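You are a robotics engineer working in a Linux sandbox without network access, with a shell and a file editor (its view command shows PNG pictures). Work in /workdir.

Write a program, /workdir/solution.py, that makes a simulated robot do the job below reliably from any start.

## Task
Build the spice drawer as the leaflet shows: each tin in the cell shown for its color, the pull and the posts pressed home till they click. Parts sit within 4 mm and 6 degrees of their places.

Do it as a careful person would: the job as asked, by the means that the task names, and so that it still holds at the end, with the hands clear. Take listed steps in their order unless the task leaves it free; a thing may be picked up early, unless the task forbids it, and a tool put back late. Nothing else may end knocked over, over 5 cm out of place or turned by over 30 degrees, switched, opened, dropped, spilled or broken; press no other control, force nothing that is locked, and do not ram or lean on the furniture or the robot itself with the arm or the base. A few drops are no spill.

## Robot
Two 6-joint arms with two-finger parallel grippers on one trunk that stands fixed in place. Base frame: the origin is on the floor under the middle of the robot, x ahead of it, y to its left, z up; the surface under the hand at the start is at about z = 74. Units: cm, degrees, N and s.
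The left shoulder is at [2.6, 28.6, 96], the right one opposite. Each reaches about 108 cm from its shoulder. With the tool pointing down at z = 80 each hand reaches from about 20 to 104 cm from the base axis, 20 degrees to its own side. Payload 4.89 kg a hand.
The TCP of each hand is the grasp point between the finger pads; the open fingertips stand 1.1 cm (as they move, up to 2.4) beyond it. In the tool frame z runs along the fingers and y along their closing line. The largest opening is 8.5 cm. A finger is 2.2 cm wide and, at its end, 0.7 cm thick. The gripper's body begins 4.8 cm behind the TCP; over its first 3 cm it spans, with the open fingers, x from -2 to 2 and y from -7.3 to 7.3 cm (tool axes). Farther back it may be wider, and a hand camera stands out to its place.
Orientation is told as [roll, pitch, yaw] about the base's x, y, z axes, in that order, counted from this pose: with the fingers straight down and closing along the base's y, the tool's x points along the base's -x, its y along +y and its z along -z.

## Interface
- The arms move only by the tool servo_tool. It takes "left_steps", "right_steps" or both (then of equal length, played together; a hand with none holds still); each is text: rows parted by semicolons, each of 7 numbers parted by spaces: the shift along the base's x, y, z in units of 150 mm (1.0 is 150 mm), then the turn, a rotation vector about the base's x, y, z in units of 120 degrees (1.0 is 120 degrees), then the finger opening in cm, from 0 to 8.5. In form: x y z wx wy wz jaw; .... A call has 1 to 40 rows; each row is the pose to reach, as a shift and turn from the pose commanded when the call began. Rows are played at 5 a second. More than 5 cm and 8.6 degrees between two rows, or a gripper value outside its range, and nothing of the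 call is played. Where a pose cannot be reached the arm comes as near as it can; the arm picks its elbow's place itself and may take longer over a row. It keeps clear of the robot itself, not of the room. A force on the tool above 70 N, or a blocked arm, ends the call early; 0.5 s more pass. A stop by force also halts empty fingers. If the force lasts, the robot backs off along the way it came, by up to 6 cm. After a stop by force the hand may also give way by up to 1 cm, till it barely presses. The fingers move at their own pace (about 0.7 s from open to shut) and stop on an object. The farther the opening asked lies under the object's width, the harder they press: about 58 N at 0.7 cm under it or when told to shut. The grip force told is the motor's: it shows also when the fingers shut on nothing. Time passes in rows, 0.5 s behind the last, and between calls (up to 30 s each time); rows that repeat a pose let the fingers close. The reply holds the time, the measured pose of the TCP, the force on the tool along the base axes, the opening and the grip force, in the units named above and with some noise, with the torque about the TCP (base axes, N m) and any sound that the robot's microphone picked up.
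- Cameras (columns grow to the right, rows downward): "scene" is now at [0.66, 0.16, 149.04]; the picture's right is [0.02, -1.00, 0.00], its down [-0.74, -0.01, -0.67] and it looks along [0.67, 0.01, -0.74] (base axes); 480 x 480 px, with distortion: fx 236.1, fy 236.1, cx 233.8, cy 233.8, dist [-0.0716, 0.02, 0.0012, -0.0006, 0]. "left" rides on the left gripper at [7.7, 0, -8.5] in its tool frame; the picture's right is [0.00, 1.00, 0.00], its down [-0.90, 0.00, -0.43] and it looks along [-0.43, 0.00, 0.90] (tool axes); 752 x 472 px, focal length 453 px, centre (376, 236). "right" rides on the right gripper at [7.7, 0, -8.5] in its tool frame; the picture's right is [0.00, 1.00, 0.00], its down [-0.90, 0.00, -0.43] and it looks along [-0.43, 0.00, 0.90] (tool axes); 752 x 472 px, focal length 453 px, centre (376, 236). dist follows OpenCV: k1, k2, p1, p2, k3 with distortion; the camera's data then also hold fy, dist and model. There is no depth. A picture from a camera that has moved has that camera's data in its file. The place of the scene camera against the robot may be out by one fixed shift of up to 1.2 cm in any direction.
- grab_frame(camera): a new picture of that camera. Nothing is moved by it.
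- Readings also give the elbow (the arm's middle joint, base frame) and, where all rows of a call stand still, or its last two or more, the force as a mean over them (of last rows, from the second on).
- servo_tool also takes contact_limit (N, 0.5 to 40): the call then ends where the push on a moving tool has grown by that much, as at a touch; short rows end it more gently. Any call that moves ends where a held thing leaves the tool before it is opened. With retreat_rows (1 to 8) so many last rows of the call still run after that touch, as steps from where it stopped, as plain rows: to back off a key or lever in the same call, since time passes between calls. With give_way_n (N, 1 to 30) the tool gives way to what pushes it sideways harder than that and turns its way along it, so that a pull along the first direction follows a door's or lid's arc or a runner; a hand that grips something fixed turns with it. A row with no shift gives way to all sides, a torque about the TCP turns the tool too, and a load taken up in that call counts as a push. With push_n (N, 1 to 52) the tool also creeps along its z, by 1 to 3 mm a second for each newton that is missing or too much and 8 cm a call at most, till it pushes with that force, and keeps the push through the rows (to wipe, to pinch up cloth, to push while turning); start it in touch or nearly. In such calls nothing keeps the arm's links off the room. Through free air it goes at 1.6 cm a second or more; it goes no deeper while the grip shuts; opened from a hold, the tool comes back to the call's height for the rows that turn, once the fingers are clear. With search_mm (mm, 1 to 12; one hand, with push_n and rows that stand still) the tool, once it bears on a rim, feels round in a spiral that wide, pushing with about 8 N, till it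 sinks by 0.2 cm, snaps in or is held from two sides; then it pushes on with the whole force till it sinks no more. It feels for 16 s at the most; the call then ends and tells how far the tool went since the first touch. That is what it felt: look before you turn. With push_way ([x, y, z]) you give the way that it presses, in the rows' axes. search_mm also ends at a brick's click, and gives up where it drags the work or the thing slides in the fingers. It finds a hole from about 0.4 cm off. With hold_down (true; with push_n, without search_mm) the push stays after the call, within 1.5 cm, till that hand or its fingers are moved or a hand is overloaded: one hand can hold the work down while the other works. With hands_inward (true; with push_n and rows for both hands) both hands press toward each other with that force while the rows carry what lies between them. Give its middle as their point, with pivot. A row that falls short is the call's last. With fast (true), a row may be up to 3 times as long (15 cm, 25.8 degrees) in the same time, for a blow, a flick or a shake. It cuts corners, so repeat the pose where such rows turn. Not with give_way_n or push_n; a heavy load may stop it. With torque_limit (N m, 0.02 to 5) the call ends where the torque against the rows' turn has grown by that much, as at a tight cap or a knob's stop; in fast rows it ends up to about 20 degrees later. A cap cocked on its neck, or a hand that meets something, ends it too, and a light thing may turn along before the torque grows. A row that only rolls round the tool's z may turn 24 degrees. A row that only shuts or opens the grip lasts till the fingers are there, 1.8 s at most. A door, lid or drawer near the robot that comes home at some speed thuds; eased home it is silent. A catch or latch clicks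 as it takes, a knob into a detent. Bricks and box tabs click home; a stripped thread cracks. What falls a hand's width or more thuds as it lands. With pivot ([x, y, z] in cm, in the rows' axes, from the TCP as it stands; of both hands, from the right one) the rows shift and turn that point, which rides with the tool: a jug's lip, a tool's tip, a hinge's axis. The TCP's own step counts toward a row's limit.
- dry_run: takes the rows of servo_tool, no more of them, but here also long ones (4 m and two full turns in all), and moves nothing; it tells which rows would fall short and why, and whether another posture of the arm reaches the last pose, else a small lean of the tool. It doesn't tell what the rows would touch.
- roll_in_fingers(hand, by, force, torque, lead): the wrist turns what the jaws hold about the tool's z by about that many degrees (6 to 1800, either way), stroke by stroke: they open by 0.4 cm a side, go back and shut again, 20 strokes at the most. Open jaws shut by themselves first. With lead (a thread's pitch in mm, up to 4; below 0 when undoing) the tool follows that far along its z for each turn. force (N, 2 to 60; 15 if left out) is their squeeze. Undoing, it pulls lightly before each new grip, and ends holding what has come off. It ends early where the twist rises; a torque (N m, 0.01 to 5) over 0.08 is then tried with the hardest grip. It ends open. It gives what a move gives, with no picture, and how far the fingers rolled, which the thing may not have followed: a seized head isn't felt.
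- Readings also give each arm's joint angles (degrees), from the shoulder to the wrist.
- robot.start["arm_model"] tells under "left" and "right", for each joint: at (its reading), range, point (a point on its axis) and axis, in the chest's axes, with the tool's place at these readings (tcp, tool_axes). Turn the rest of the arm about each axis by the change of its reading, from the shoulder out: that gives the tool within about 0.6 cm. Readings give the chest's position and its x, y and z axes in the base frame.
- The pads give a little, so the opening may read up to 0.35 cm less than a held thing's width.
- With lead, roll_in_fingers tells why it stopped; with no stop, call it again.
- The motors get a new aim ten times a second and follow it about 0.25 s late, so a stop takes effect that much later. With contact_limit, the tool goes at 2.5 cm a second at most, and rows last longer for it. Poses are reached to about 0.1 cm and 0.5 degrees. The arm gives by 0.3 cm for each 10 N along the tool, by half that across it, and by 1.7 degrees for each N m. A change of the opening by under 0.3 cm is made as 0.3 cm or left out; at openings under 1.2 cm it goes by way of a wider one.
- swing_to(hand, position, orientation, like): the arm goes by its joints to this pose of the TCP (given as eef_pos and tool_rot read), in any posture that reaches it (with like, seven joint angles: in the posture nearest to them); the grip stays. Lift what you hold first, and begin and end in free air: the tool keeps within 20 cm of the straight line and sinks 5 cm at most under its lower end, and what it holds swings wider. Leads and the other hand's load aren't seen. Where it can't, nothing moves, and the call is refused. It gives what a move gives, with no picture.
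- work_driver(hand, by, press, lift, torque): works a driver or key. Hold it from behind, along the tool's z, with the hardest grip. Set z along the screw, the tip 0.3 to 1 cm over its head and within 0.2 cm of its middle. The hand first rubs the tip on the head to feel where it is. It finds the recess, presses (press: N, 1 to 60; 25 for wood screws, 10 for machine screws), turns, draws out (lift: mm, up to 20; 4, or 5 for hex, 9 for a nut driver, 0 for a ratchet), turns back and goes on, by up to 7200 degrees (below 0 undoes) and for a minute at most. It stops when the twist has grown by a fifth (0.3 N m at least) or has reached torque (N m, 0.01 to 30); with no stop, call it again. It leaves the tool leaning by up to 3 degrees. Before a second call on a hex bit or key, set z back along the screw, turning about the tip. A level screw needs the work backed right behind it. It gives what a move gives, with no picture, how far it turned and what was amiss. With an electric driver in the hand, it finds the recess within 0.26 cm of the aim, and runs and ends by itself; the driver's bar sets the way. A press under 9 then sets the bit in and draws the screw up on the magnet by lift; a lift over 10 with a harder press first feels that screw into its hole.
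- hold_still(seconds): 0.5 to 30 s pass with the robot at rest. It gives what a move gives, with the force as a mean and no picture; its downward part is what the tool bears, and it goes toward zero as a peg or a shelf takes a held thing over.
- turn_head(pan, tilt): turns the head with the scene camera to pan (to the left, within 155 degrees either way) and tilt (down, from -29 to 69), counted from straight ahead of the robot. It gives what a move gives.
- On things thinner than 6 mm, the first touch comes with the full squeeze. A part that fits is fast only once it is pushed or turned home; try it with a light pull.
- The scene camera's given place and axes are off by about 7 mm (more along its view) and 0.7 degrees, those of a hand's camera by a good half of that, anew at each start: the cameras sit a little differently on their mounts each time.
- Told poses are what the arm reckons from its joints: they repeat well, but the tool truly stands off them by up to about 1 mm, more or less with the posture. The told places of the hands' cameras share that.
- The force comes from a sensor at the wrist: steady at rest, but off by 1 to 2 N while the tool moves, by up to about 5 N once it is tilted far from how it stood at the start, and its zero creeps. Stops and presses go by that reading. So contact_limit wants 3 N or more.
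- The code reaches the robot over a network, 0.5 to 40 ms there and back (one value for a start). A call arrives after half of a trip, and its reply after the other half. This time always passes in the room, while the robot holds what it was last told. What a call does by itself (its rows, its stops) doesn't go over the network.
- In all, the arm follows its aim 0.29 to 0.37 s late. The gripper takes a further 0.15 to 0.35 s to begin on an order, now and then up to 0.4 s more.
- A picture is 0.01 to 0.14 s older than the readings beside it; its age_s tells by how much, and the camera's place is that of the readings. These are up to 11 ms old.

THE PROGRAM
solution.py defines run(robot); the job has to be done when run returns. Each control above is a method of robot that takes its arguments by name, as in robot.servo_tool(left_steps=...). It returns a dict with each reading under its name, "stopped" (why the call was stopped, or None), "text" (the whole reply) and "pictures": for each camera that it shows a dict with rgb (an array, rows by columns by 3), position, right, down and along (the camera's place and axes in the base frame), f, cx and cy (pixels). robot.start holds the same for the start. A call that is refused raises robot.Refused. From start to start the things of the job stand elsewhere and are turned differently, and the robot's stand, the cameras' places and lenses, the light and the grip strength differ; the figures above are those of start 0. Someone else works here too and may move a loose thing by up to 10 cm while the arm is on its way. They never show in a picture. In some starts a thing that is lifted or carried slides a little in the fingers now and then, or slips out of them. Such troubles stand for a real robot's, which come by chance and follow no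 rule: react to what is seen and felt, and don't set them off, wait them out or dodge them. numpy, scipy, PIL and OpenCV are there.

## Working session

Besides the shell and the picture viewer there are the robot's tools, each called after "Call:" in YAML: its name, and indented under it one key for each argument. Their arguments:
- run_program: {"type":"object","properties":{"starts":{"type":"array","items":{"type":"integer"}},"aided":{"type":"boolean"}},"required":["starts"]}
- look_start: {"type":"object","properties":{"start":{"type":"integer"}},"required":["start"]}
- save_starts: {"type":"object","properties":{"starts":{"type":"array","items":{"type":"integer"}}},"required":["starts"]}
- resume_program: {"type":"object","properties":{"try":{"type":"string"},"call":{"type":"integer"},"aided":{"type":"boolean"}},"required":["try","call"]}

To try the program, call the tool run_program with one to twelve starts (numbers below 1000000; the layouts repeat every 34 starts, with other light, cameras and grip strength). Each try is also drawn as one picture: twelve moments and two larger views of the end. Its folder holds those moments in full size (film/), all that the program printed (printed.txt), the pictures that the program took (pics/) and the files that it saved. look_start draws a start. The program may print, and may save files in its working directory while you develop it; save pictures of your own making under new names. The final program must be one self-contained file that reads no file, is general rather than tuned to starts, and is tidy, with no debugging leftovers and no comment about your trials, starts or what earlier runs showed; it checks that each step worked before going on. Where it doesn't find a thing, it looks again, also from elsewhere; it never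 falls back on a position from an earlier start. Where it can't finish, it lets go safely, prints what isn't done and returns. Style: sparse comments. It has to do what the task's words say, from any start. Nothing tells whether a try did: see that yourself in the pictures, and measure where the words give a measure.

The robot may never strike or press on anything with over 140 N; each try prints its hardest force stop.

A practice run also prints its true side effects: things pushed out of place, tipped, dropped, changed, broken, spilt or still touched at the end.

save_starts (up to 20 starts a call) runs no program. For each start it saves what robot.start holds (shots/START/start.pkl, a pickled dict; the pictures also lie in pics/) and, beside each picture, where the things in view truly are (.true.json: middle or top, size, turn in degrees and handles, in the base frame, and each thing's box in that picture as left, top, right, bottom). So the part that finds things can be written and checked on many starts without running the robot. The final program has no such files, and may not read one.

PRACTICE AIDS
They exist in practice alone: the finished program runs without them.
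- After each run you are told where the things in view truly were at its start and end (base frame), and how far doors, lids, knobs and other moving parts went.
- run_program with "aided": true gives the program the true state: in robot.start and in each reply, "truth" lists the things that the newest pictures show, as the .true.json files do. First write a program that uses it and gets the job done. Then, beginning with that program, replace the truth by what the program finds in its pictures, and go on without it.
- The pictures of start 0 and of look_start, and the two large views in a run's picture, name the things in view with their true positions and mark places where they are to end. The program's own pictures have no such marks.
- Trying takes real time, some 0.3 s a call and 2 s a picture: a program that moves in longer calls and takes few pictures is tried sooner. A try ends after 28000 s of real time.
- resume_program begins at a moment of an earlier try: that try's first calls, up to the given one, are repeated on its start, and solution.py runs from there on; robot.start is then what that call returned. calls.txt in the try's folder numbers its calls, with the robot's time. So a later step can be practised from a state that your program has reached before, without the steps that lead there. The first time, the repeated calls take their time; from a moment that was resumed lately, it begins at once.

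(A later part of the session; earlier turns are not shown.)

Call:
run_program:
  starts: [8]

```text
start 8: the program ran to its end; ended at 65 s after 41 calls; force stops 0; side effects: none; picture: runs/006_start8/film.png
truly, at the start (base frame, cm): spice drawer box middle [69.6, 4.9, 77.1], turned -88.0 degrees; long divider middle [89.7, 3.7, 77.3], turned -88.0 degrees; long divider middle [93.3, 3.8, 77.3], turned -88.0 degrees; short divider middle [69.9, 45.0, 77.3], turned -12.0 degrees; short divider middle [69.0, 41.3, 77.3], turned -12.0 degrees; short divider middle [68.2, 37.6, 77.3], turned -12.0 degrees; slotted drawer front middle [83.2, 25.4, 80.6], turned -85.0 degrees; paprika tin middle [91.3, -41.4, 77.9], turned 90.0 degrees; basil tin middle [103.3, -28.1, 77.9], turned -111.0 degrees; curry tin middle [92.2, -23.1, 77.9], turned -167.0 degrees; salt tin middle [69.5, -27.9, 77.9], turned -83.0 degrees; gallery rail middle [71.3, -36.7, 76.1], turned -2.0 degrees; gallery rail middle [71.2, -40.9, 76.1], turned -2.0 degrees; edge pull middle [89.0, 39.3, 74.9], turned 118.0 degrees; rail post middle [82.1, -18.7, 78.1], turned -82.0 degrees; rail post middle [82.7, -22.8, 78.1], turned -82.0 degrees
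truly, at the end (base frame, cm): spice drawer box middle [69.6, 3.5, 77.1], turned -88.0 degrees; long divider middle [90.7, 7.5, 77.3], turned -94.0 degrees; long divider middle [94.4, 7.2, 77.3], turned -94.0 degrees; short divider middle [69.9, 45.0, 77.3], turned -12.0 degrees; short divider middle [69.0, 41.3, 77.3], turned -12.0 degrees; short divider middle [68.2, 37.6, 77.3], turned -12.0 degrees; slotted drawer front middle [83.2, 25.4, 80.6], turned -85.0 degrees; paprika tin middle [91.3, -41.4, 77.9], turned 90.0 degrees; basil tin middle [103.3, -28.1, 77.9], turned -111.0 degrees; curry tin middle [92.2, -23.1, 77.9], turned -167.0 degrees; salt tin middle [69.5, -27.9, 77.9], turned -83.0 degrees; gallery rail middle [71.3, -36.7, 76.1], turned -2.0 degrees; gallery rail middle [71.2, -40.9, 76.1], turned -2.0 degrees; edge pull middle [89.0, 39.3, 74.9], turned 118.0 degrees; rail post middle [82.1, -18.7, 78.1], turned -82.0 degrees; rail post middle [82.7, -22.8, 78.1], turned -82.0 degrees
 -0.1, 90.0]
right_contact_force: [-6.2, -2.2, 19.1]
right_mean force: [-5.45, -2.86, 18.02]
right_wrist_torque: [-0.27, 0.06, 0.02]
right_gripper_width: 0.0
right_gripper_force: 37.6
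right_joint angles: [23.2, 50.5, 0.0, 73.1, 123.5, 89.9, -66.8]
right_elbow: [35.9, -28.5, 123.1]
right joints allow a turn about the tool's z of: [240.0, -100.0]
chest position: [-0.04, -0.01, 96.01]
chest axes: [[1.0, 0.0, 0.0006], [0.0, 1.0, 0.0001], [-0.0006, -0.0001, 1.0]]
head pan, tilt: [0.5, 52.9]
   t: 39.5 r [70.03  0.03 77.23] [90.  -0.1  0. ] err [0.01 0.   0.   0.   0.   0.  ] F [-5.2 -2.6 18.6] M [-0.26  0.09  0.02] w 0.0   
   t: 41.1 r [70.03  0.03 77.23] [90.  -0.1  0. ] err [0.  0.  0.3 0.  0.  0. ] F [-7.2 -3.8 24.5] M [-0.29  0.1   0.01] w 0.0   
   t: 42.8 r [70.04  0.03 77.23] [90. -0.  0.] err [ 0.01  0.    0.3  -0.1   0.    0.  ] F [-10.2  -6.4  31.4] M [0.16 0.11 0.  ] w 0.0   
   t: 44.4 r [70.04  0.03 77.23] [90.  -0.1  0. ] err [ 0.   0.  -0.3  0.1 -0.   0. ] F [-7.8 -4.  26.2] M [-0.29  0.1   0.01] w 0.0   
   t: 45.8 r [70.04  0.02 77.96] [90.  -0.1  0.2] err [ 0.   -0.01 -1.27  0.    0.2   0.  ] F [ 0.8  0.3 -0.5] M [-0.04  0.1   0.  ] w 0.0   
   t: 46.9 r [69.97 -4.   79.56] [90.   0.2  0. ] err [-0.03 -0.    0.06 -0.2   0.    0.  ] F [0.  0.6 0.6] M [-0.09  0.    0.  ] w 0.0   
   t: 50.1 r [69.95 -8.82 79.47] [90.2 -0.2  0. ] err [-0.05  0.18 -0.03  0.2   0.    0.2 ] F [0.3 4.8 0.2] M [0.02 0.07 0.02] w 0.0 {'contact_limit': 15}  
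   t: 51.1 r [70.04 -4.16 79.48] [90.1  0.2  0.1] err [ 0.04 -0.16 -0.02 -0.2   0.1   0.1 ] F [ 0.5 -0.9 -0.2] M [0.13 0.05 0.  ] w 0.0   
   t: 52.6 r [69.97 -4.04 95.01] [89.6 -0.  -0.2] err [-0.03 -0.04  0.01 -0.   -0.2  -0.4 ] F [0.1 0.2 0.3] M [-0.03  0.02  0.  ] w 0.0   
   t: 56.0 r [ 86.03 -11.95  94.94] [  0.3 -20.1   0. ] err [ 0.03  0.05 -0.06  0.   -0.1   0.3 ] F [ 0.5  0.9 -0.9] M [-0.14  0.02 -0.04] w 0.0   
   t: 57.8 r [86.99 -9.01 78.04] [ -0.1 -20.    0. ] err [-0.01 -0.01  0.04 -0.   -0.   -0.1 ] F [ 0.7  0.7 -0.2] M [-0.12  0.08 -0.03] w 0.0   
   t: 61.6 r [87.04 -3.03 77.56] [ -0.2 -20.    0. ] err [ 0.04 -0.03  0.06 -0.    0.   -0.2 ] F [ 0.9 -0.6  0.8] M [-0.09  0.04 -0.03] w 0.0 {'contact_limit': 12}  
   t: 62.7 r [86.92 -8.93 77.9 ] [ -0.1 -20.    0.1] err [-0.08  0.07 -0.1   0.09 -0.   -0.07] F [ 1.1  1.1 -0.6] M [-0.15  0.12 -0.06] w 0.0   
   t: 64.7 r [ 80.08  -9.06 100.01] [  0.3 -20.    0. ] err [ 0.08 -0.06  0.01  0.    0.    0.3 ] F [ 1.3  0.6 -0.1] M [-0.09  0.16 -0.03] w 0.0
```

```bash
cd /workdir; cat $(ls -d runs/* | tail -1)/printed.txt | grep -v '^left_\|^chest\|^head' | head -c 9000
```

```text
(np.float64(19.019888427158392), np.float64(0.0)) [4.7, 23.0, 0.0, 79.8, 102.8, 90.0, 4.7]
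(np.float64(34.852269006112635), np.float64(0.0)) [-3.8, -4.2, 0.0, 110.1, 106.0, 90.0, -3.8]
   t: 2.7 l [ 39.99  44.95 109.96] [ 0.  -0.2 -0.2] err [-0.01 -0.05 -0.04 -0.2  -0.2  -0.  ] F [0.4 0.4 0.2] M [-0.03  0.06 -0.01] w 8.51   
   t: 5.8 r [ 74.97 -40.    98.01] [-59.8 -50.   -0.2] err [-0.03  0.    0.01 -0.06  0.11  0.05] F [ 0.9  2.1 -1.2] M [-0.25  0.03 -0.15] w 0.0   
   t: 13.9 r [ 75.05 -57.62  98.05] [-60.2 -50.1   0.3] err [ 0.05 17.38  0.05  0.01 -0.22  0.03] F [ 2.   3.3 -1.4] M [-0.23  0.09 -0.21] w 0.0 {'contact_limit': 4} stopped in row 20 (right hand): the force on the tool changed by as much as was asked; the commanded pose now lies on the row's line, as far along as the tool got ["stopped in row 20 (right hand): the force on the tool changed by as much as was asked; the commanded pose now lies on the row's line, as far along as the tool got"]
t: 13.9
right_eef_pos: [75.05, -57.62, 98.05]
right_tool_rot: [0.3, -50.1, -60.2]
right_contact_force: [2.0, 3.3, -1.4]
right_wrist_torque: [-0.23, 0.09, -0.21]
right_gripper_width: 0.0
right_gripper_force: 36.6
right_joint angles: [-12.5, 29.4, 0.0, 101.7, 170.2, 124.3, 35.0]
right_elbow: [26.48, -45.91, 133.01]
right joints allow a turn about the tool's z of: [140.0, -210.0]
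stopped in row 20 (right hand): the force on the tool changed by as much as was asked; the commanded pose now lies on the row's line, as far along as the tool got
   t: 15.9 r [ 74.91 -34.97  97.96] [-60.  -49.9  -0.2] err [-0.09  0.03 -0.04  0.02  0.16 -0.15] F [ 1.5  1.5 -1. ] M [-0.15  0.08 -0.17] w 0.0   
   t: 21.6 r [70.11 -0.05 94.97] [90.   0.2  0.1] err [ 0.11 -0.05 -0.03 -0.2   0.1  -0.  ] F [ 0.8 -0.3 -0.1] M [0.03 0.11 0.01] w 0.0   
   t: 22.6 r [70.1  -0.05 94.98] [90.   0.2  0.1] err [-0.03 -0.02  0.01  0.    0.    0.08] F [ 0.6 -0.5  0.2] M [0.06 0.08 0.02] w 0.0   
0.02 [ 69.99  -7.64 103.47] 179.93124509758667
   t: 23.7 r [70.1  -0.05 94.98] [90.   0.2  0.1] err [-0.02 -0.02  0.    0.    0.    0.08] F [ 0.6 -0.3  0.4] M [0.04 0.07 0.01] w 0.0   
0.02 [ 69.99  -7.64 103.47] 179.9369746679558
   t: 24.7 r [70.1  -0.05 94.98] [90.   0.2  0.1] err [ 0.02  0.02  0.   -0.   -0.   -0.08] F [ 0.6 -0.3  0.1] M [0.03 0.08 0.02] w 0.0   
-0.02 [ 69.99  -7.64 103.47] 179.9369746679558
   t: 25.8 r [70.1  -0.05 94.98] [90.   0.2  0.1] err [ 0.02  0.02  0.   -0.   -0.   -0.08] F [ 0.7 -0.2  0.2] M [0.03 0.08 0.02] w 0.0   
-0.02 [ 69.99  -7.64 103.47] 179.93124509758667
   t: 26.8 r [70.1  -0.05 94.98] [90.   0.2  0.1] err [-0.05 -0.05  0.    0.    0.    0.2 ] F [ 0.5 -0.3  0.1] M [0.05 0.06 0.01] w 0.0   
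0.05 [ 69.99  -7.64 103.47] 179.9369746679558
   t: 27.9 r [70.1  -0.05 94.98] [90.   0.2  0.1] err [ 0.05  0.05  0.   -0.   -0.   -0.2 ] F [ 0.4 -0.3 -0.1] M [0.04 0.05 0.02] w 0.0   
-0.05 [ 69.99  -7.64 103.47] 179.93124509758667
[70.1  -0.05 94.98] [ 69.99  -7.64 103.47] 179.93124509758667
[70.1  -0.05 94.98] [ 69.99  -7.64 103.47] 179.9369746679558
[70.1  -0.06 94.98] [ 69.99  -7.64 103.47] 179.93124509758667
   t: 32.4 r [69.92  0.01 79.99] [90.  -0.2 -0.1] err [-0.08  0.01 -0.01  0.2  -0.1  -0.  ] F [-0.4  0.2  0.2] M [-0.02 -0.05  0.03] w 0.0   
   t: 34.8 r [70.01  0.02 77.23] [90.  -0.2 -0.1] err [ 0.01  0.02  1.23  0.2  -0.1  -0.  ] F [0.7 0.2 1. ] M [-0.02  0.07  0.02] w 0.0 {'contact_limit': 4} stopped in row 10 (right hand): the force on the tool changed by as much as was asked; the commanded pose now lies on the row's line, as far along as the tool got ["stopped in row 10 (right hand): the force on the tool changed by as much as was asked; the commanded pose now lies on the row's line, as far along as the tool got"]
t: 34.8
right_eef_pos: [70.01, 0.02, 77.23]
right_tool_rot: [-0.1, -0.2, 90.0]
right_contact_force: [0.7, 0.2, 1.0]
right_wrist_torque: [-0.02, 0.07, 0.02]
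right_gripper_width: 0.0
right_gripper_force: 37.7
right_joint angles: [23.2, 50.3, 0.0, 73.4, 123.9, 89.9, -66.8]
right_elbow: [35.82, -28.5, 123.2]
right joints allow a turn about the tool's z of: [240.0, -100.0]
stopped in row 10 (right hand): the force on the tool changed by as much as was asked; the commanded pose now lies on the row's line, as far along as the tool got
   t: 35.8 r [70.01  0.02 77.23] [90.  -0.2 -0.1] err [0. 0. 0. 0. 0. 0.] F [-0.1  0.1  0. ] M [-0.01  0.    0.03] w 0.0   
   t: 38.5 r [70.02  0.03 77.23] [90.  -0.1  0. ] err [ 0.01  0.01  0.   -0.1   0.1   0.  ] F [-6.2 -2.2 19.1] M [-0.27  0.06  0.02] w 0.0 {'push_n': 20}  
t: 38.5
right_eef_pos: [70.02, 0.03, 77.23]
right_tool_rot: [0.0, -0.1, 90.0]
right_contact_force: [-6.2, -2.2, 19.1]
right_mean force: [-5.45, -2.86, 18.02]
right_wrist_torque: [-0.27, 0.06, 0.02]
right_gripper_width: 0.0
right_gripper_force: 37.6
right_joint angles: [23.2, 50.5, 0.0, 73.1, 123.5, 89.9, -66.8]
right_elbow: [35.9, -28.5, 123.1]
right joints allow a turn about the tool's z of: [240.0, -100.0]
   t: 39.5 r [70.03  0.03 77.23] [90.  -0.1  0. ] err [0.01 0.   0.   0.   0.   0.  ] F [-5.2 -2.6 18.6] M [-0.26  0.09  0.02] w 0.0   
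   t: 41.1 r [70.03  0.03 77.23] [90.  -0.1  0. ] err [0.  0.  0.3 0.  0.  0. ] F [-7.2 -3.8 24.5] M [-0.29  0.1   0.01] w 0.0   
   t: 42.8 r [70.04  0.03 77.23] [90. -0.  0.] err [ 0.01  0.    0.3  -0.1   0.    0.  ] F [-10.2  -6.4  31.4] M [0.16 0.11 0.  ] w 0.0   
   t: 44.4 r [70.04  0.03 77.23] [90.  -0.1  0. ] err [ 0.   0.  -0.3  0.1 -0.   0. ] F [-7.8 -4.  26.2] M [-0.29  0.1   0.01] w 0.0   
   t: 45.8 r [70.04  0.02 77.96] [90.  -0.1  0.2] err [ 0.   -0.01 -1.27  0.    0.2   0.  ] F [ 0.8  0.3 -0.5] M [-0.04  0.1   0.  ] w 0.0   
   t: 46.9 r [69.97 -4.   79.56] [90.   0.2  0. ] err [-0.03 -0.    0.06 -0.2   0.    0.  ] F [0.  0.6 0.6] M [-0.09  0.    0.  ] w 0.0   
   t: 50.1 r [69.95 -8.82 79.47] [90.2 -0.2  0. ] err [-0.05  0.18 -0.03  0.2   0.    0.2 ] F [0.3 4.8 0.2] M [0.02 0.07 0.02] w 0.0 {'contact_limit': 15}  
   t: 51.1 r [70.04 -4.16 79.48] [90.1  0.2  0.1] err [ 0.04 -0.16 -0.02 -0.2   0.1   0.1 ] F [ 0.5 -0.9 -0.2] M [0.13 0.05 0.  ] w 0.0   
   t: 52.6 r [69.97 -4.04 95.01] [89.6 -0.  -0.2] err [-0.03 -0.04  0.01 -0.   -0.2  -0.4 ] F [0.1 0.2 0.3] M [-0.03  0.02  0.  ] w 0.0   
   t: 56.0 r [ 86.03 -11.95  94.94] [  0.3 -20.1   0. ] err [ 0.03  0.05 -0.06  0.   -0.1   0.3 ] F [ 0.5  0.9 -0.9] M [-0.14  0.02 -0.04] w 0.0   
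   t: 57.8 r [86.99 -9.01 78.04] [ -0.1 -20.    0. ] err [-0.01 -0.01  0.04 -0.   -0.   -0.1 ] F [ 0.7  0.7 -0.2] M [-0.12  0.08 -0.03] w 0.0   
   t: 61.6 r [87.04 -3.03 77.56] [ -0.2 -20.    0. ] err [ 0.04 -0.03  0.06 -0.    0.   -0.2 ] F [ 0.9 -0.6  0.8] M [-0.09  0.04 -0.03] w 0.0 {'contact_limit': 12}  
   t: 62.7 r [86.92 -8.93 77.9 ] [ -0.1 -20.    0.1] err [-0.08  0.07 -0.1   0.09 -0.   -0.07] F [ 1.1  1.1 -0.6] M [-0.15  0.12 -0.06] w 0.0   
   t: 64.7 r [ 80.08  -9.06 100.01] [  0.3 -20.    0. ] err [ 0.08 -0.06  0.01  0.    0.    0.3 ] F [ 1.3  0.6 -0.1] M [-0.09  0.16 -0.03] w 0.0   
```

```bash
cd /workdir; ls -R src dev | head -50; cat src/10_geom.py; cat src/40_arm.py; cat dev/trace.py
```

```text
dev:
exp1.py
m1.py
m2.py
m3.py
m4.py
mini.py
plot_layouts.py
reach.py
show.py
t_table.py
trace.py
truth.py
vis0.py

src:
10_geom.py
40_arm.py
"""Builds the spice drawer: dividers, front, pull, tins, posts and rails, in the leaflet's order.

Units are cm, degrees and N. Poses are 4 x 4 matrices in the base frame. A part's frame lies in the
middle of its top face, with x along its length.
"""
import itertools
from functools import lru_cache

import cv2
import numpy as np
from scipy.spatial.transform import Rotation

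TABLE_Z = 74.0
DOWN = np.diag([-1.0, 1.0, -1.0, 1.0])


class Trouble(Exception):
    """A step did not work."""


def pose(p=(0, 0, 0), yaw=0.0, pitch=0.0, roll=0.0):
    a, b, c = np.radians([yaw, pitch, roll])
    ca, sa, cb, sb, cc, sc = np.cos(a), np.sin(a), np.cos(b), np.sin(b), np.cos(c), np.sin(c)
    return np.array([[ca * cb, ca * sb * sc - sa * cc, ca * sb * cc + sa * sc, p[0]],
                     [sa * cb, sa * sb * sc + ca * cc, sa * sb * cc - ca * sc, p[1]],
                     [-sb, cb * sc, cb * cc, p[2]],
                     [0, 0, 0, 1.0]])


def angles(T):
    """Yaw, pitch and roll of a pose."""
    return np.degrees([np.arctan2(T[1, 0], T[0, 0]), np.arcsin(np.clip(-T[2, 0], -1, 1)),
                       np.arctan2(T[2, 1], T[2, 2])])


def tool(p, yaw=0.0, pitch=0.0, roll=0.0):
    return pose(p, yaw, pitch, roll) @ DOWN


def inv(T):
    out = np.eye(4)
    out[:3, :3] = T[:3, :3].T
    out[:3, 3] = -T[:3, 3] @ T[:3, :3]
    return out


def apply(T, points):
    return np.asarray(points) @ T[:3, :3].T + T[:3, 3]


def shifted(T, by):
    out = T.copy()
    out[:3, 3] += by
    return out


def raised(T, height):
    return shifted(T, (0, 0, height))


def twist(v):
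    """The pose for a shift v[:3] and a rotation vector v[3:6]."""
    out = np.eye(4)
    out[:3, :3] = cv2.Rodrigues(np.radians(np.asarray(v[3:6], float)))[0]
    out[:3, 3] = v[:3]
    return out


def untwist(T):
    return np.r_[T[:3, 3], Rotation.from_matrix(T[:3, :3]).as_rotvec(degrees=True)]


def gap(A, B):
    """Distance and angle between two poses."""
    cosine = (np.sum(A[:3, :3] * B[:3, :3]) - 1) / 2
    return np.linalg.norm(A[:3, 3] - B[:3, 3]), np.degrees(np.arccos(np.clip(cosine, -1, 1)))


def wrap(angle, period=360.0):
    return (angle + period / 2) % period - period / 2


def block(x, y, z):
    """A solid from its three ranges: middle, half sizes and whether it is round."""
    ranges = np.sort(np.array([x, y, z], float))
    return np.r_[ranges.mean(1), np.ptp(ranges, axis=1) / 2, 0]


def rod(radius, z, at=(0, 0)):
    return np.r_[at, np.mean(z), radius, radius, abs(z[1] - z[0]) / 2, 1]


class Solids:
    """Blocks and upright rods, each set with its own pose."""

    def __init__(self, placed):
        self.frames = np.array([inv(T @ pose(s[:3])) for T, solids in placed for s in solids]).reshape(-1, 4, 4)
        rows = np.array([s for _, solids in placed for s in solids]).reshape(-1, 7)
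        self.half, self.round = rows[:, 3:6], rows[:, 6] > 0

    def local(self, points):
        return points @ self.frames[:, :3, :3].transpose(0, 2, 1) + self.frames[:, None, :3, 3]

    def distance(self, points):
        q = np.abs(self.local(points))
        q[self.round, :, 0] = np.hypot(q[self.round, :, 0], q[self.round, :, 1])
        q[self.round, :, 1] = 0
        q -= self.half[:, None]
        x, y, z = q[..., 0], q[..., 1], q[..., 2]
        outside = np.sqrt(np.maximum(x, 0) ** 2 + np.maximum(y, 0) ** 2 + np.maximum(z, 0) ** 2)
        return (outside + np.minimum(np.maximum(np.maximum(x, y), z), 0)).min(0, initial=np.inf)

    def hides(self, eye, points, shrink=0.03):
        """Which of the points can't be seen from the eye."""
        origin = self.local(eye[None])
        ray = self.local(points) - origin
        ray[np.abs(ray) < 1e-9] = 1e-9
        half = self.half[:, None] - shrink
        ends = np.stack([(-half - origin) / ray, (half - origin) / ray])
        enter, leave = ends.min(0), ends.max(0)
        o, r = origin[self.round, :, :2], ray[self.round, :, :2]
        a, b, c = (r * r).sum(2), (o * r).sum(2), (o * o).sum(2) - half[self.round, :, 0] ** 2
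        root = np.sqrt(np.maximum(b * b - a * c, 0))
        enter[self.round, :, 0], leave[self.round, :, 0] = (-b - root) / a, (-b + root) / a
        return (np.maximum(enter.max(2), 0) < np.minimum(leave.min(2), 1)).any(0)
# ---------------------------------------------------------------- arms

UPPER_ARM, FOREARM, SHOULDER_OUT, WRIST_OUT, WRIST_LINK, HAND_LENGTH = 42.5, 39.2, 13.8, 13.4, 10.0, 24.2
WIDE = 8.5


def fingertip(jaw):
    """How far the fingertips stand beyond the TCP at this opening."""
    return 2.4 - 5.7 * (1 - np.sqrt(1 - ((jaw / 2 - 0.6) / 5.7) ** 2))


@lru_cache(maxsize=None)
def hand_spheres(jaw):
    """Spheres (x, y, z, radius) that fill the gripper, in the tool frame."""
    tip, half = fingertip(jaw), jaw / 2
    out = []
    for s in (1, -1):
        out += [(x, s * (half + 0.35), tip - z, 0.35) for x in (-0.75, -0.25, 0.25, 0.75)
                for z in (0.35, 0.9, 1.5, 2.2, 3.0)]
        out += [(0, s * (half + 0.8), tip - z, 0.7) for z in (1.3, 2.0, 2.7)]
        out += [(x, s * (half + y), tip - z, 0.8) for x in (-0.6, 0.6)
                for y, z in ((1.0, 4.0), (2.1, 4.2), (3.1, 4.7))]
        knuckle, root = np.array([half + 3.0, tip - 4.8]), np.array([5.4, -7.5])
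        for k in (0.25, 0.5, 0.75, 1.0):
            y, z = knuckle + k * (root - knuckle)
            out += [(0, s * y, z, 1.4), (0, s * (y - 2.4), z, 2.0)]
    out += [(0, 0, -z, 4.2) for z in (9.5, 12, 15, 18, 21, 24, 27)]
    out += [(8.2, 0, -9.3, 2.2), (5.5, 0, -10.5, 1.4), (-4.4, 0, -8.0, 1.8), (-4.4, 0, -10.0, 1.8)]
    return np.array(out)


class Arm:
    def __init__(self, robot, name):
        self.robot, self.name = robot, name
        self.side = 1 if name == "left" else -1
        self.base = np.add(robot.start["chest position"], robot.start["arm_model"][name]["point"][0])
        self.ranges = np.array(robot.start["arm_model"][name]["range"])[[0, 1, 3, 4, 5, 6]]
        self.read(robot.start)
        self.jaw = WIDE

    def read(self, reply):
        roll, pitch, yaw = reply[self.name + "_tool_rot"]
        self.now = tool(reply[self.name + "_eef_pos"], yaw, pitch, roll)
        self.force = np.array(reply[self.name + "_contact_force"])
        self.torque = np.array(reply[self.name + "_wrist_torque"])
        self.width = reply[self.name + "_gripper_width"]
        self.stopped, self.text = reply["stopped"], reply["text"]

    def posture(self, T):
        """The arm at a tool pose: cm of stretch to spare, the tool's unwrapped yaw and the links as spheres."""
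        along = T[:3, 2]
        wrist = T[:3, 3] - HAND_LENGTH * along - self.base
        radius = np.hypot(wrist[0], wrist[1])
        if radius < WRIST_OUT + 6:
            return None
        heading = np.arctan2(wrist[1], wrist[0]) + self.side * np.arcsin(WRIST_OUT / radius)
        ahead = np.array([np.cos(heading), np.sin(heading), 0])
        left = np.array([-ahead[1], ahead[0], 0])
        link = np.array([-along[2] * left[1], along[2] * left[0], along[0] * left[1] - along[1] * left[0]])
        if np.linalg.norm(link) < 0.3:
            return None
        link /= np.linalg.norm(link)
        end = wrist - WRIST_LINK * link
        stretch = np.hypot(end @ ahead, end[2])
        spare = UPPER_ARM + FOREARM - stretch
        if spare < 0.2 or stretch < 14:
            return None
        elbow = np.arccos((stretch ** 2 - UPPER_ARM ** 2 - FOREARM ** 2) / (2 * UPPER_ARM * FOREARM))
        lift = np.arctan2(end @ ahead, end[2]) - np.arctan2(FOREARM * np.sin(elbow), UPPER_ARM + FOREARM * np.cos(elbow))
        spin = np.arctan2(-T[:3, 1] @ link, -T[:3, 0] @ link)
        joints = np.degrees([-self.side * heading, lift, elbow, lift + elbow + np.arctan2(link[2], link @ ahead),
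                             np.arccos(self.side * along @ left), spin])
        if np.any(joints < self.ranges[:, 0] + 1) or np.any(joints > self.ranges[:, 1] - 3):
            return None
        yaw = angles(T @ DOWN)[0]
        yaw += 360 * round((np.degrees(heading + spin) - yaw) / 360)
        out = self.side * left
        bend = UPPER_ARM * (np.sin(lift) * ahead + np.array([0, 0, np.cos(lift)]))
        fore = end + (WRIST_OUT - 0.7) * out
        links = [(wrist, end - 2 * link, 4.3, 3), (end, fore + 1.5 * out, 4.3, 4), (fore, bend - 0.7 * out, 4.5, 8),
                 (bend + out, bend - (SHOULDER_OUT + 1) * out, 6, 3), (bend - SHOULDER_OUT * out, -SHOULDER_OUT * out, 6, 6)]
        spheres = [(*(self.base + a + (b - a) * k / n), r) for a, b, r, n in links for k in range(n + 1)]
        return spare, yaw, np.array(spheres)

    def line(self, A, B, step=4.0, turn=7.0):
        """Poses from A to B that turn the way the wrist can."""
        ends = []
        for T in (A, B):
            euler, posture = angles(T @ DOWN), self.posture(T)
            euler[0] = posture[1] if posture else np.nan
            ends.append(np.r_[T[:3, 3], euler])
        a, b = ends
        if np.isnan(a[3] + b[3]):
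            a[3] = angles(A @ DOWN)[0]
            b[3] = a[3] + wrap(angles(B @ DOWN)[0] - a[3])
        d = b - a
        n = max(1, int(np.ceil(max(np.linalg.norm(d[:3]) / step, np.linalg.norm(d[3:]) / turn) - 1e-6)))
        return [tool((a + d * k / n)[:3], *(a + d * k / n)[3:]) for k in range(1, n + 1)]

    def rows(self, poses, jaw):
        out = []
        for T in poses:
            turn = Rotation.from_matrix(T[:3, :3] @ self.now[:3, :3].T).as_rotvec(degrees=True)
            out.append(" ".join("%.6f" % v for v in (*(T[:3, 3] - self.now[:3, 3]) / 15, *turn / 120, jaw)))
        return {self.name + "_steps": "; ".join(out)}

    def play(self, poses, jaw=None, **options):
        """Plays the poses as rows; tells whether the last one was reached without a stop."""
        self.jaw = self.jaw if jaw is None else jaw
        while poses:
            far = [gap(self.now, T)[1] > 165 for T in poses[:40]] + [True]
            n = max(1, far.index(True))
            self.read(self.robot.servo_tool(**self.rows(poses[:n], self.jaw), **options))
            trace(self, poses[n - 1], options)
            distance, angle = gap(self.now, poses[n - 1])
            if self.stopped or distance > 0.6 or angle > 2.5:
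                return False
            poses = poses[n:]
        return True

    def move(self, T, jaw=None, step=4.0, rest=0, **options):
        return self.play(self.line(self.now, T, step) + [T] * rest, jaw, **options)

    def grip(self, jaw):
        self.play([self.now] * 2, jaw)
np.set_printoptions(precision=2, suppress=True, linewidth=200)
def trace(arm, T, options):
    e = untwist(pose(arm.now[:3, 3] - T[:3, 3]) @ np.block([[arm.now[:3, :3] @ T[:3, :3].T, np.zeros((3, 1))], [np.zeros((1, 3)), 1]]))
    extra = [l for l in arm.text.split('\n') if not l.startswith(('t:', 'left_', 'right_', 'chest', 'head', 'left joints', 'right joints'))]
    print('  ', arm.text.split('\n')[0] if arm.text.startswith('t:') else [l for l in arm.text.split('\n') if l.startswith('t:')], arm.name[0], arm.now[:3, 3], angles(arm.now @ DOWN).round(1), 'err', e, 'F', arm.force, 'M', arm.torque, 'w', arm.width, options or '', arm.stopped or '', extra or '')
```

```bash
cd /workdir; cat dev/vis0.py; cat dev/t_table.py; cat dev/truth.py; cat dev/show.py; cat dev/exp1.py; ls runs; ls shots/8 shots/8/pics
```

```text
import numpy as np, cv2, json, glob
from scipy.spatial.transform import Rotation as Rot
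from scipy.optimize import least_squares
np.set_printoptions(precision=3,suppress=True,linewidth=200)
class V:
    def __init__(s,f):
        j=json.load(open(f[:-4]+'.json'));s.name=f
        s.rgb=cv2.imread(f)[...,::-1].copy();s.im=cv2.GaussianBlur(s.rgb.astype(np.float32),(0,0),0.7)
        R=np.array([j['right'],j['down'],j['along']]).T;U,_,W=np.linalg.svd(R);s.R0=U@W;s.p0=np.array(j['position']);s.f0=j['f'];s.c=np.array([j['cx'],j['cy']])
        s.cal(np.zeros(7))
    def cal(s,d):
        s.R=s.R0@Rot.from_rotvec(d[3:6],degrees=True).as_matrix();s.p=s.p0+s.R0@d[:3];s.f=s.f0*(1+d[6]/100)
    def pr(s,P):
        Q=(P-s.p)@s.R
        return Q[...,:2]/np.maximum(Q[...,2:],1e-3)*s.f+s.c-0.5
    def ray(s,u):
        d=np.append((np.array(u)+0.5-s.c)/s.f,1)@s.R.T;return d/np.linalg.norm(d)
    def rect(s,O,U,Vv,ur,vr,res):
        a=np.arange(ur[0],ur[1],res)+res/2;b=np.arange(vr[1],vr[0],-res)-res/2
        P=O+a[None,:,None]*U+b[:,None,None]*Vv;q=s.pr(P).astype(np.float32)
        return cv2.remap(s.rgb,q[...,0],q[...,1],cv2.INTER_CUBIC)
def grid(im,ur,vr,res,st=0.5,g=0.7):
    im=np.ascontiguousarray((255*(im[...,::-1]/255.)**g).astype(np.uint8));o=im.copy()
    for u in np.arange(np.ceil(ur[0]/st)*st,ur[1],st):
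        x=int((u-ur[0])/res);cv2.line(o,(x,0),(x,o.shape[0]),(255,0,255),1)
        if abs(u-round(u))<1e-6: cv2.putText(im,'%g'%round(u),(x+2,12),0,0.4,(0,255,255));cv2.putText(o,'%g'%round(u),(x+2,12),0,0.4,(0,255,255))
    for v in np.arange(np.ceil(vr[0]/st)*st,vr[1],st):
        y=int((vr[1]-v)/res);cv2.line(o,(0,y),(o.shape[1],y),(255,0,255),1)
        if abs(v-round(v))<1e-6: cv2.putText(im,'%g'%round(v),(2,y-2),0,0.4,(0,255,255));cv2.putText(o,'%g'%round(v),(2,y-2),0,0.4,(0,255,255))
    return cv2.addWeighted(im,0.7,o,0.3,0)
def fingers(v,q):
    x,y=q[...,0],q[...,1]
    return (y>325)&((x<240)|(x>520))
def search(v,A,B,rng):
    a,b=v.pr(A),v.pr(B);t=b-a;L=np.linalg.norm(t,axis=1,keepdims=True);t/=L+1e-9;n=np.stack([-t[:,1],t[:,0]],1)
    s=np.arange(-rng-1,rng+1.01,0.5);k=np.linspace(0.1,0.9,7)
    q=(a[:,None,None]+(b-a)[:,None,None]*k[None,:,None,None]+n[:,None,None]*s[None,None,:,None]).astype(np.float32)
    pf=cv2.remap(v.im,q[...,0].reshape(len(a),-1),q[...,1].reshape(len(a),-1),cv2.INTER_LINEAR).reshape(len(a),7,len(s),3).mean(1)
    g=np.linalg.norm(pf[:,2:]-pf[:,:-2],axis=2);s=s[1:-1]
    i=np.clip((g*np.exp(-0.5*(s/rng)**2)).argmax(1),1,len(s)-2);r=np.arange(len(a))
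    y0,y1,y2=g[r,i-1],g[r,i],g[r,i+1];o=s[i]+0.25*(y0-y2)/np.minimum(y0-2*y1+y2,-1e-6)
    m=(a+b)/2
    ok=(y1>=y0)&(y1>=y2)&(y1>5)&(m[:,0]>10)&(m[:,0]<742)&(m[:,1]>10)&(m[:,1]<462)&~fingers(v,m)
    return m+n*o[:,None],n,ok
def fit(views,model,x0,free,cal,freecal,rngs=(12,6,3,2,2),verbose=True):
    x=np.array(x0,float);cal=np.array(cal,float)
    for rng in rngs:
        obs=[]
        for v in views:
            v.cal(cal);A,B=model(x);q,n,ok=search(v,A,B,rng);obs.append((q,n,ok))
        def res(z,split=False):
            xx=x.copy();xx[free]=z[:len(free)];c=cal.copy();c[freecal]=z[len(free):]
            A,B=model(xx);M=(A+B)/2;out=[]
            for v,(q,n,ok) in zip(views,obs):
                v.cal(c);out.append(((v.pr(M)-q)*n).sum(1)[ok])
            return out if split else np.concatenate(out)
        r=least_squares(res,np.r_[x[free],cal[freecal]],loss='cauchy',f_scale=max(0.3,rng/6))
        x[free]=r.x[:len(free)];cal[freecal]=r.x[len(free):]
    if verbose: print('med res',[round(float(np.median(np.abs(e))),2) if len(e) else None for e in res(r.x,True)])
    return x,cal
def seg(a,b,n):
    a,b=np.array(a,float),np.array(b,float);k=np.linspace(0,1,n+1)[:,None];P=a+(b-a)*k
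    return [(P[i],P[i+1]) for i in range(n)]
def place(S,x):
    S=np.array(S);R=Rot.from_euler('z',x[3],degrees=True).as_matrix();S=S@R.T+x[:3];return S[:,0],S[:,1]
def draw(v,A,B,sc=2):
    im=cv2.resize(v.rgb[...,::-1],None,fx=sc,fy=sc,interpolation=cv2.INTER_CUBIC);im=(255*(im/255.)**0.7).astype(np.uint8)
    for a,b in zip(v.pr(A),v.pr(B)):
        if max(abs(a).max(),abs(b).max())<3000: cv2.line(im,tuple(np.round(((a+.5)*sc-.5)*16).astype(int)),tuple(np.round(((b+.5)*sc-.5)*16).astype(int)),(0,0,255),1,cv2.LINE_AA,4)
    return im
import sys; sys.path.insert(0,'dev')
from truth import *
import cv2,time
from scipy.spatial.transform import Rotation as Rot
def project(pic,P):
    R=np.array([pic['right'],pic['down'],pic['along']]).T
    Q=(P-pic['position'])@R;z=np.maximum(Q[...,2],1e-3);x,y=Q[...,0]/z,Q[...,1]/z
    k1,k2,p1,p2,k3=pic['dist'];r2=x*x+y*y;g=1+k1*r2+k2*r2**2+k3*r2**3
    u=x*g+2*p1*x*y+p2*(r2+2*x*x);v=y*g+p1*(r2+2*y*y)+2*p2*x*y
    return np.stack([u*pic['f']+pic['cx']-.5,v*pic['fy']+pic['cy']-.5],-1).astype(np.float32)
def find(pic):
    im=cv2.GaussianBlur(pic['rgb'].astype(np.float32),(0,0),1.0)
    L=np.log(im+6);green=L[...,1]-0.8*L[...,0]-0.2*L[...,2]
    green=np.clip(green-np.median(green),-0.02,0.12)
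    best=(-1,)
    a=np.arange(20,150,1.);b=np.arange(-110,110,1.)
    for yaw in np.arange(-70,70.1,1):
        c,s=np.cos(np.radians(yaw)),np.sin(np.radians(yaw))
        P=np.stack(np.broadcast_arrays(a[:,None]*c-b*s,a[:,None]*s+b*c,74.),-1)
        q=project(pic,P);m=cv2.remap(green,q[...,0],q[...,1],cv2.INTER_LINEAR)
        box=lambda w,h:cv2.boxFilter(m,-1,(w,h),normalize=False,borderType=cv2.BORDER_CONSTANT)
        mid=box(121,71)
        sc=(mid-box(109,59))*2-(box(133,83)-mid)*2+0.25*mid
        i,j=np.unravel_index(sc.argmax(),sc.shape)
        if sc[i,j]>best[0]: best=(sc[i,j],yaw,P[i,j])
    return best,green
ims=[]
for s in range(34):
    pic=pickle.load(open(f'shots/{s}/start.pkl','rb'))['pictures']['scene']
    t=time.time();(sc,yaw,c),g=find(pic)
    R=Rot.from_euler('z',yaw,degrees=True).as_matrix()
    T=truth(s);loc=lambda n:np.array([R.T@(np.array(t['centre'])-c) for t in T if n in t['name']])
    print(s,round(sc),yaw,c.round(1),'box',loc('box')[0,:2].round(1),'tin y',loc('tin')[:,1].min().round(1),'rail y',loc('gallery')[:,1].min().round(1),round(time.time()-t,2))
    im=(255*(pic['rgb'][...,::-1]/255.)**0.6).astype(np.uint8).copy()
    C=np.array([[-35,-60,0],[35,-60,0],[35,60,0],[-35,60,0.]])
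    P=np.concatenate([np.linspace(C[i],C[(i+1)%4],10) for i in range(4)])@R.T+c
    cv2.polylines(im,[project(pic,P).round().astype(np.int32)],True,(0,0,255))
    ims.append(im[100:370,40:440])
ims+=[ims[0]*0]
cv2.imwrite('tmp/v.png',np.vstack([np.hstack(ims[i:i+5]) for i in range(0,35,5)]))
import json,pickle,numpy as np
def truth(s):
    s=s%34
    seen={}
    for c in ['scene','left','right']:
        for t in json.load(open(f'/workdir/shots/{s}/pics/000_{c}.true.json'))['things']:
            seen[(t['name'],tuple(t['centre']))]=t
    return list(seen.values())
import cv2,sys,numpy as np,argparse
ap=argparse.ArgumentParser();ap.add_argument('f',nargs='+');ap.add_argument('-s',type=float,default=1);ap.add_argument('-g',type=float,default=0.7);ap.add_argument('-c',type=int,default=2);ap.add_argument('-r',action='store_true');ap.add_argument('-o',default='tmp/v.png');ap.add_argument('-b',type=int,nargs=4)
a=ap.parse_args();ims=[]
for f in a.f:
    im=cv2.imread(f)
    if a.b: im=im[a.b[1]:a.b[3],a.b[0]:a.b[2]]
    if a.r: im=im[::-1,::-1]
    im=cv2.resize(im,None,fx=a.s,fy=a.s,interpolation=cv2.INTER_CUBIC if a.s>=1 else cv2.INTER_AREA)
    im=(255*(im/255.)**a.g).astype(np.uint8)
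    cv2.putText(im,'/'.join(f.split('/')[-3::2]),(3,12),0,0.4,(0,255,255),1)
    ims.append(im)
H=max(i.shape[0] for i in ims);W=max(i.shape[1] for i in ims)
ims=[cv2.copyMakeBorder(i,0,H-i.shape[0],0,W-i.shape[1],0) for i in ims]
c=min(a.c,len(ims))
while len(ims)%c: ims.append(ims[0]*0)
cv2.imwrite(a.o,np.vstack([np.hstack(ims[i:i+c]) for i in range(0,len(ims),c)]))
def run(robot):
    L,R=Arm(robot,'left'),Arm(robot,'right')
    for A in (L,R):
        print(A.posture(A.now)[:2], robot.start[A.name+'_joint angles'])
    L.move(tool((40,45,110)))
    R.move(tool((75,-40,98),-60,-50),0)
    R.move(tool((75,-75,98),-60,-50),step=1,contact_limit=4)
    print(R.text)
    R.move(tool((75,-35,98),-60,-50))
    R.move(tool((70,0,95),90),rest=2)
    for d in [0.02,0.02,-0.02,-0.02,0.05,-0.05]:
        R.move(shifted(R.now,(d,d,0))@pose(yaw=d*4),rest=1)
        p=robot.grab_frame(camera='right')['pictures']['right'];print(d,p['position'],np.degrees(np.arctan2(p['right'][1],p['right'][0])))
    for i in range(3):
        R.read(robot.hold_still(seconds=0.5));p=robot.grab_frame(camera='right')['pictures']['right'];print(R.now[:3,3],p['position'],np.degrees(np.arctan2(p['right'][1],p['right'][0])))
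    # press on the box floor with shut fingers
    R.move(tool((70,0,80),90))
    R.move(tool((70,0,76),90),step=0.4,contact_limit=4)
    print(R.text)
    R.play([R.now]*2)
    R.play([R.now]*10,push_n=20)
    print(R.text)
    R.play([R.now]*2)
    R.move(raised(R.now,-0.3),step=0.1,rest=2)
    R.move(raised(R.now,-0.3),step=0.1,rest=2)
    R.move(raised(R.now,0.3),step=0.1,rest=2)
    R.move(raised(R.now,2),step=1,rest=2)
    # push the box sideways from inside
    R.move(tool((70,-4,79.5),90))
    R.move(tool((70,-9,79.5),90),step=0.4,contact_limit=15)
    R.move(tool((70,-4,79.5),90))
    R.move(tool((70,-4,95),90))
    # push the long rack sideways
    R.move(tool((86,-12,95),0,-20));R.move(tool((87,-9,78),0,-20));R.move(tool((87,-3,77.5),0,-20),step=0.4,contact_limit=12);R.move(tool((87,-9,78),0,-20));R.move(tool((80,-9,100),0,-20))
003_start8
004_start8
005_start8
006_start8
shots/8:
pics
start.pkl

shots/8/pics:
000_left.json
000_left.png
000_left.true.json
000_right.json
000_right.png
000_right.true.json
000_scene.json
000_scene.png
000_scene.true.json
```

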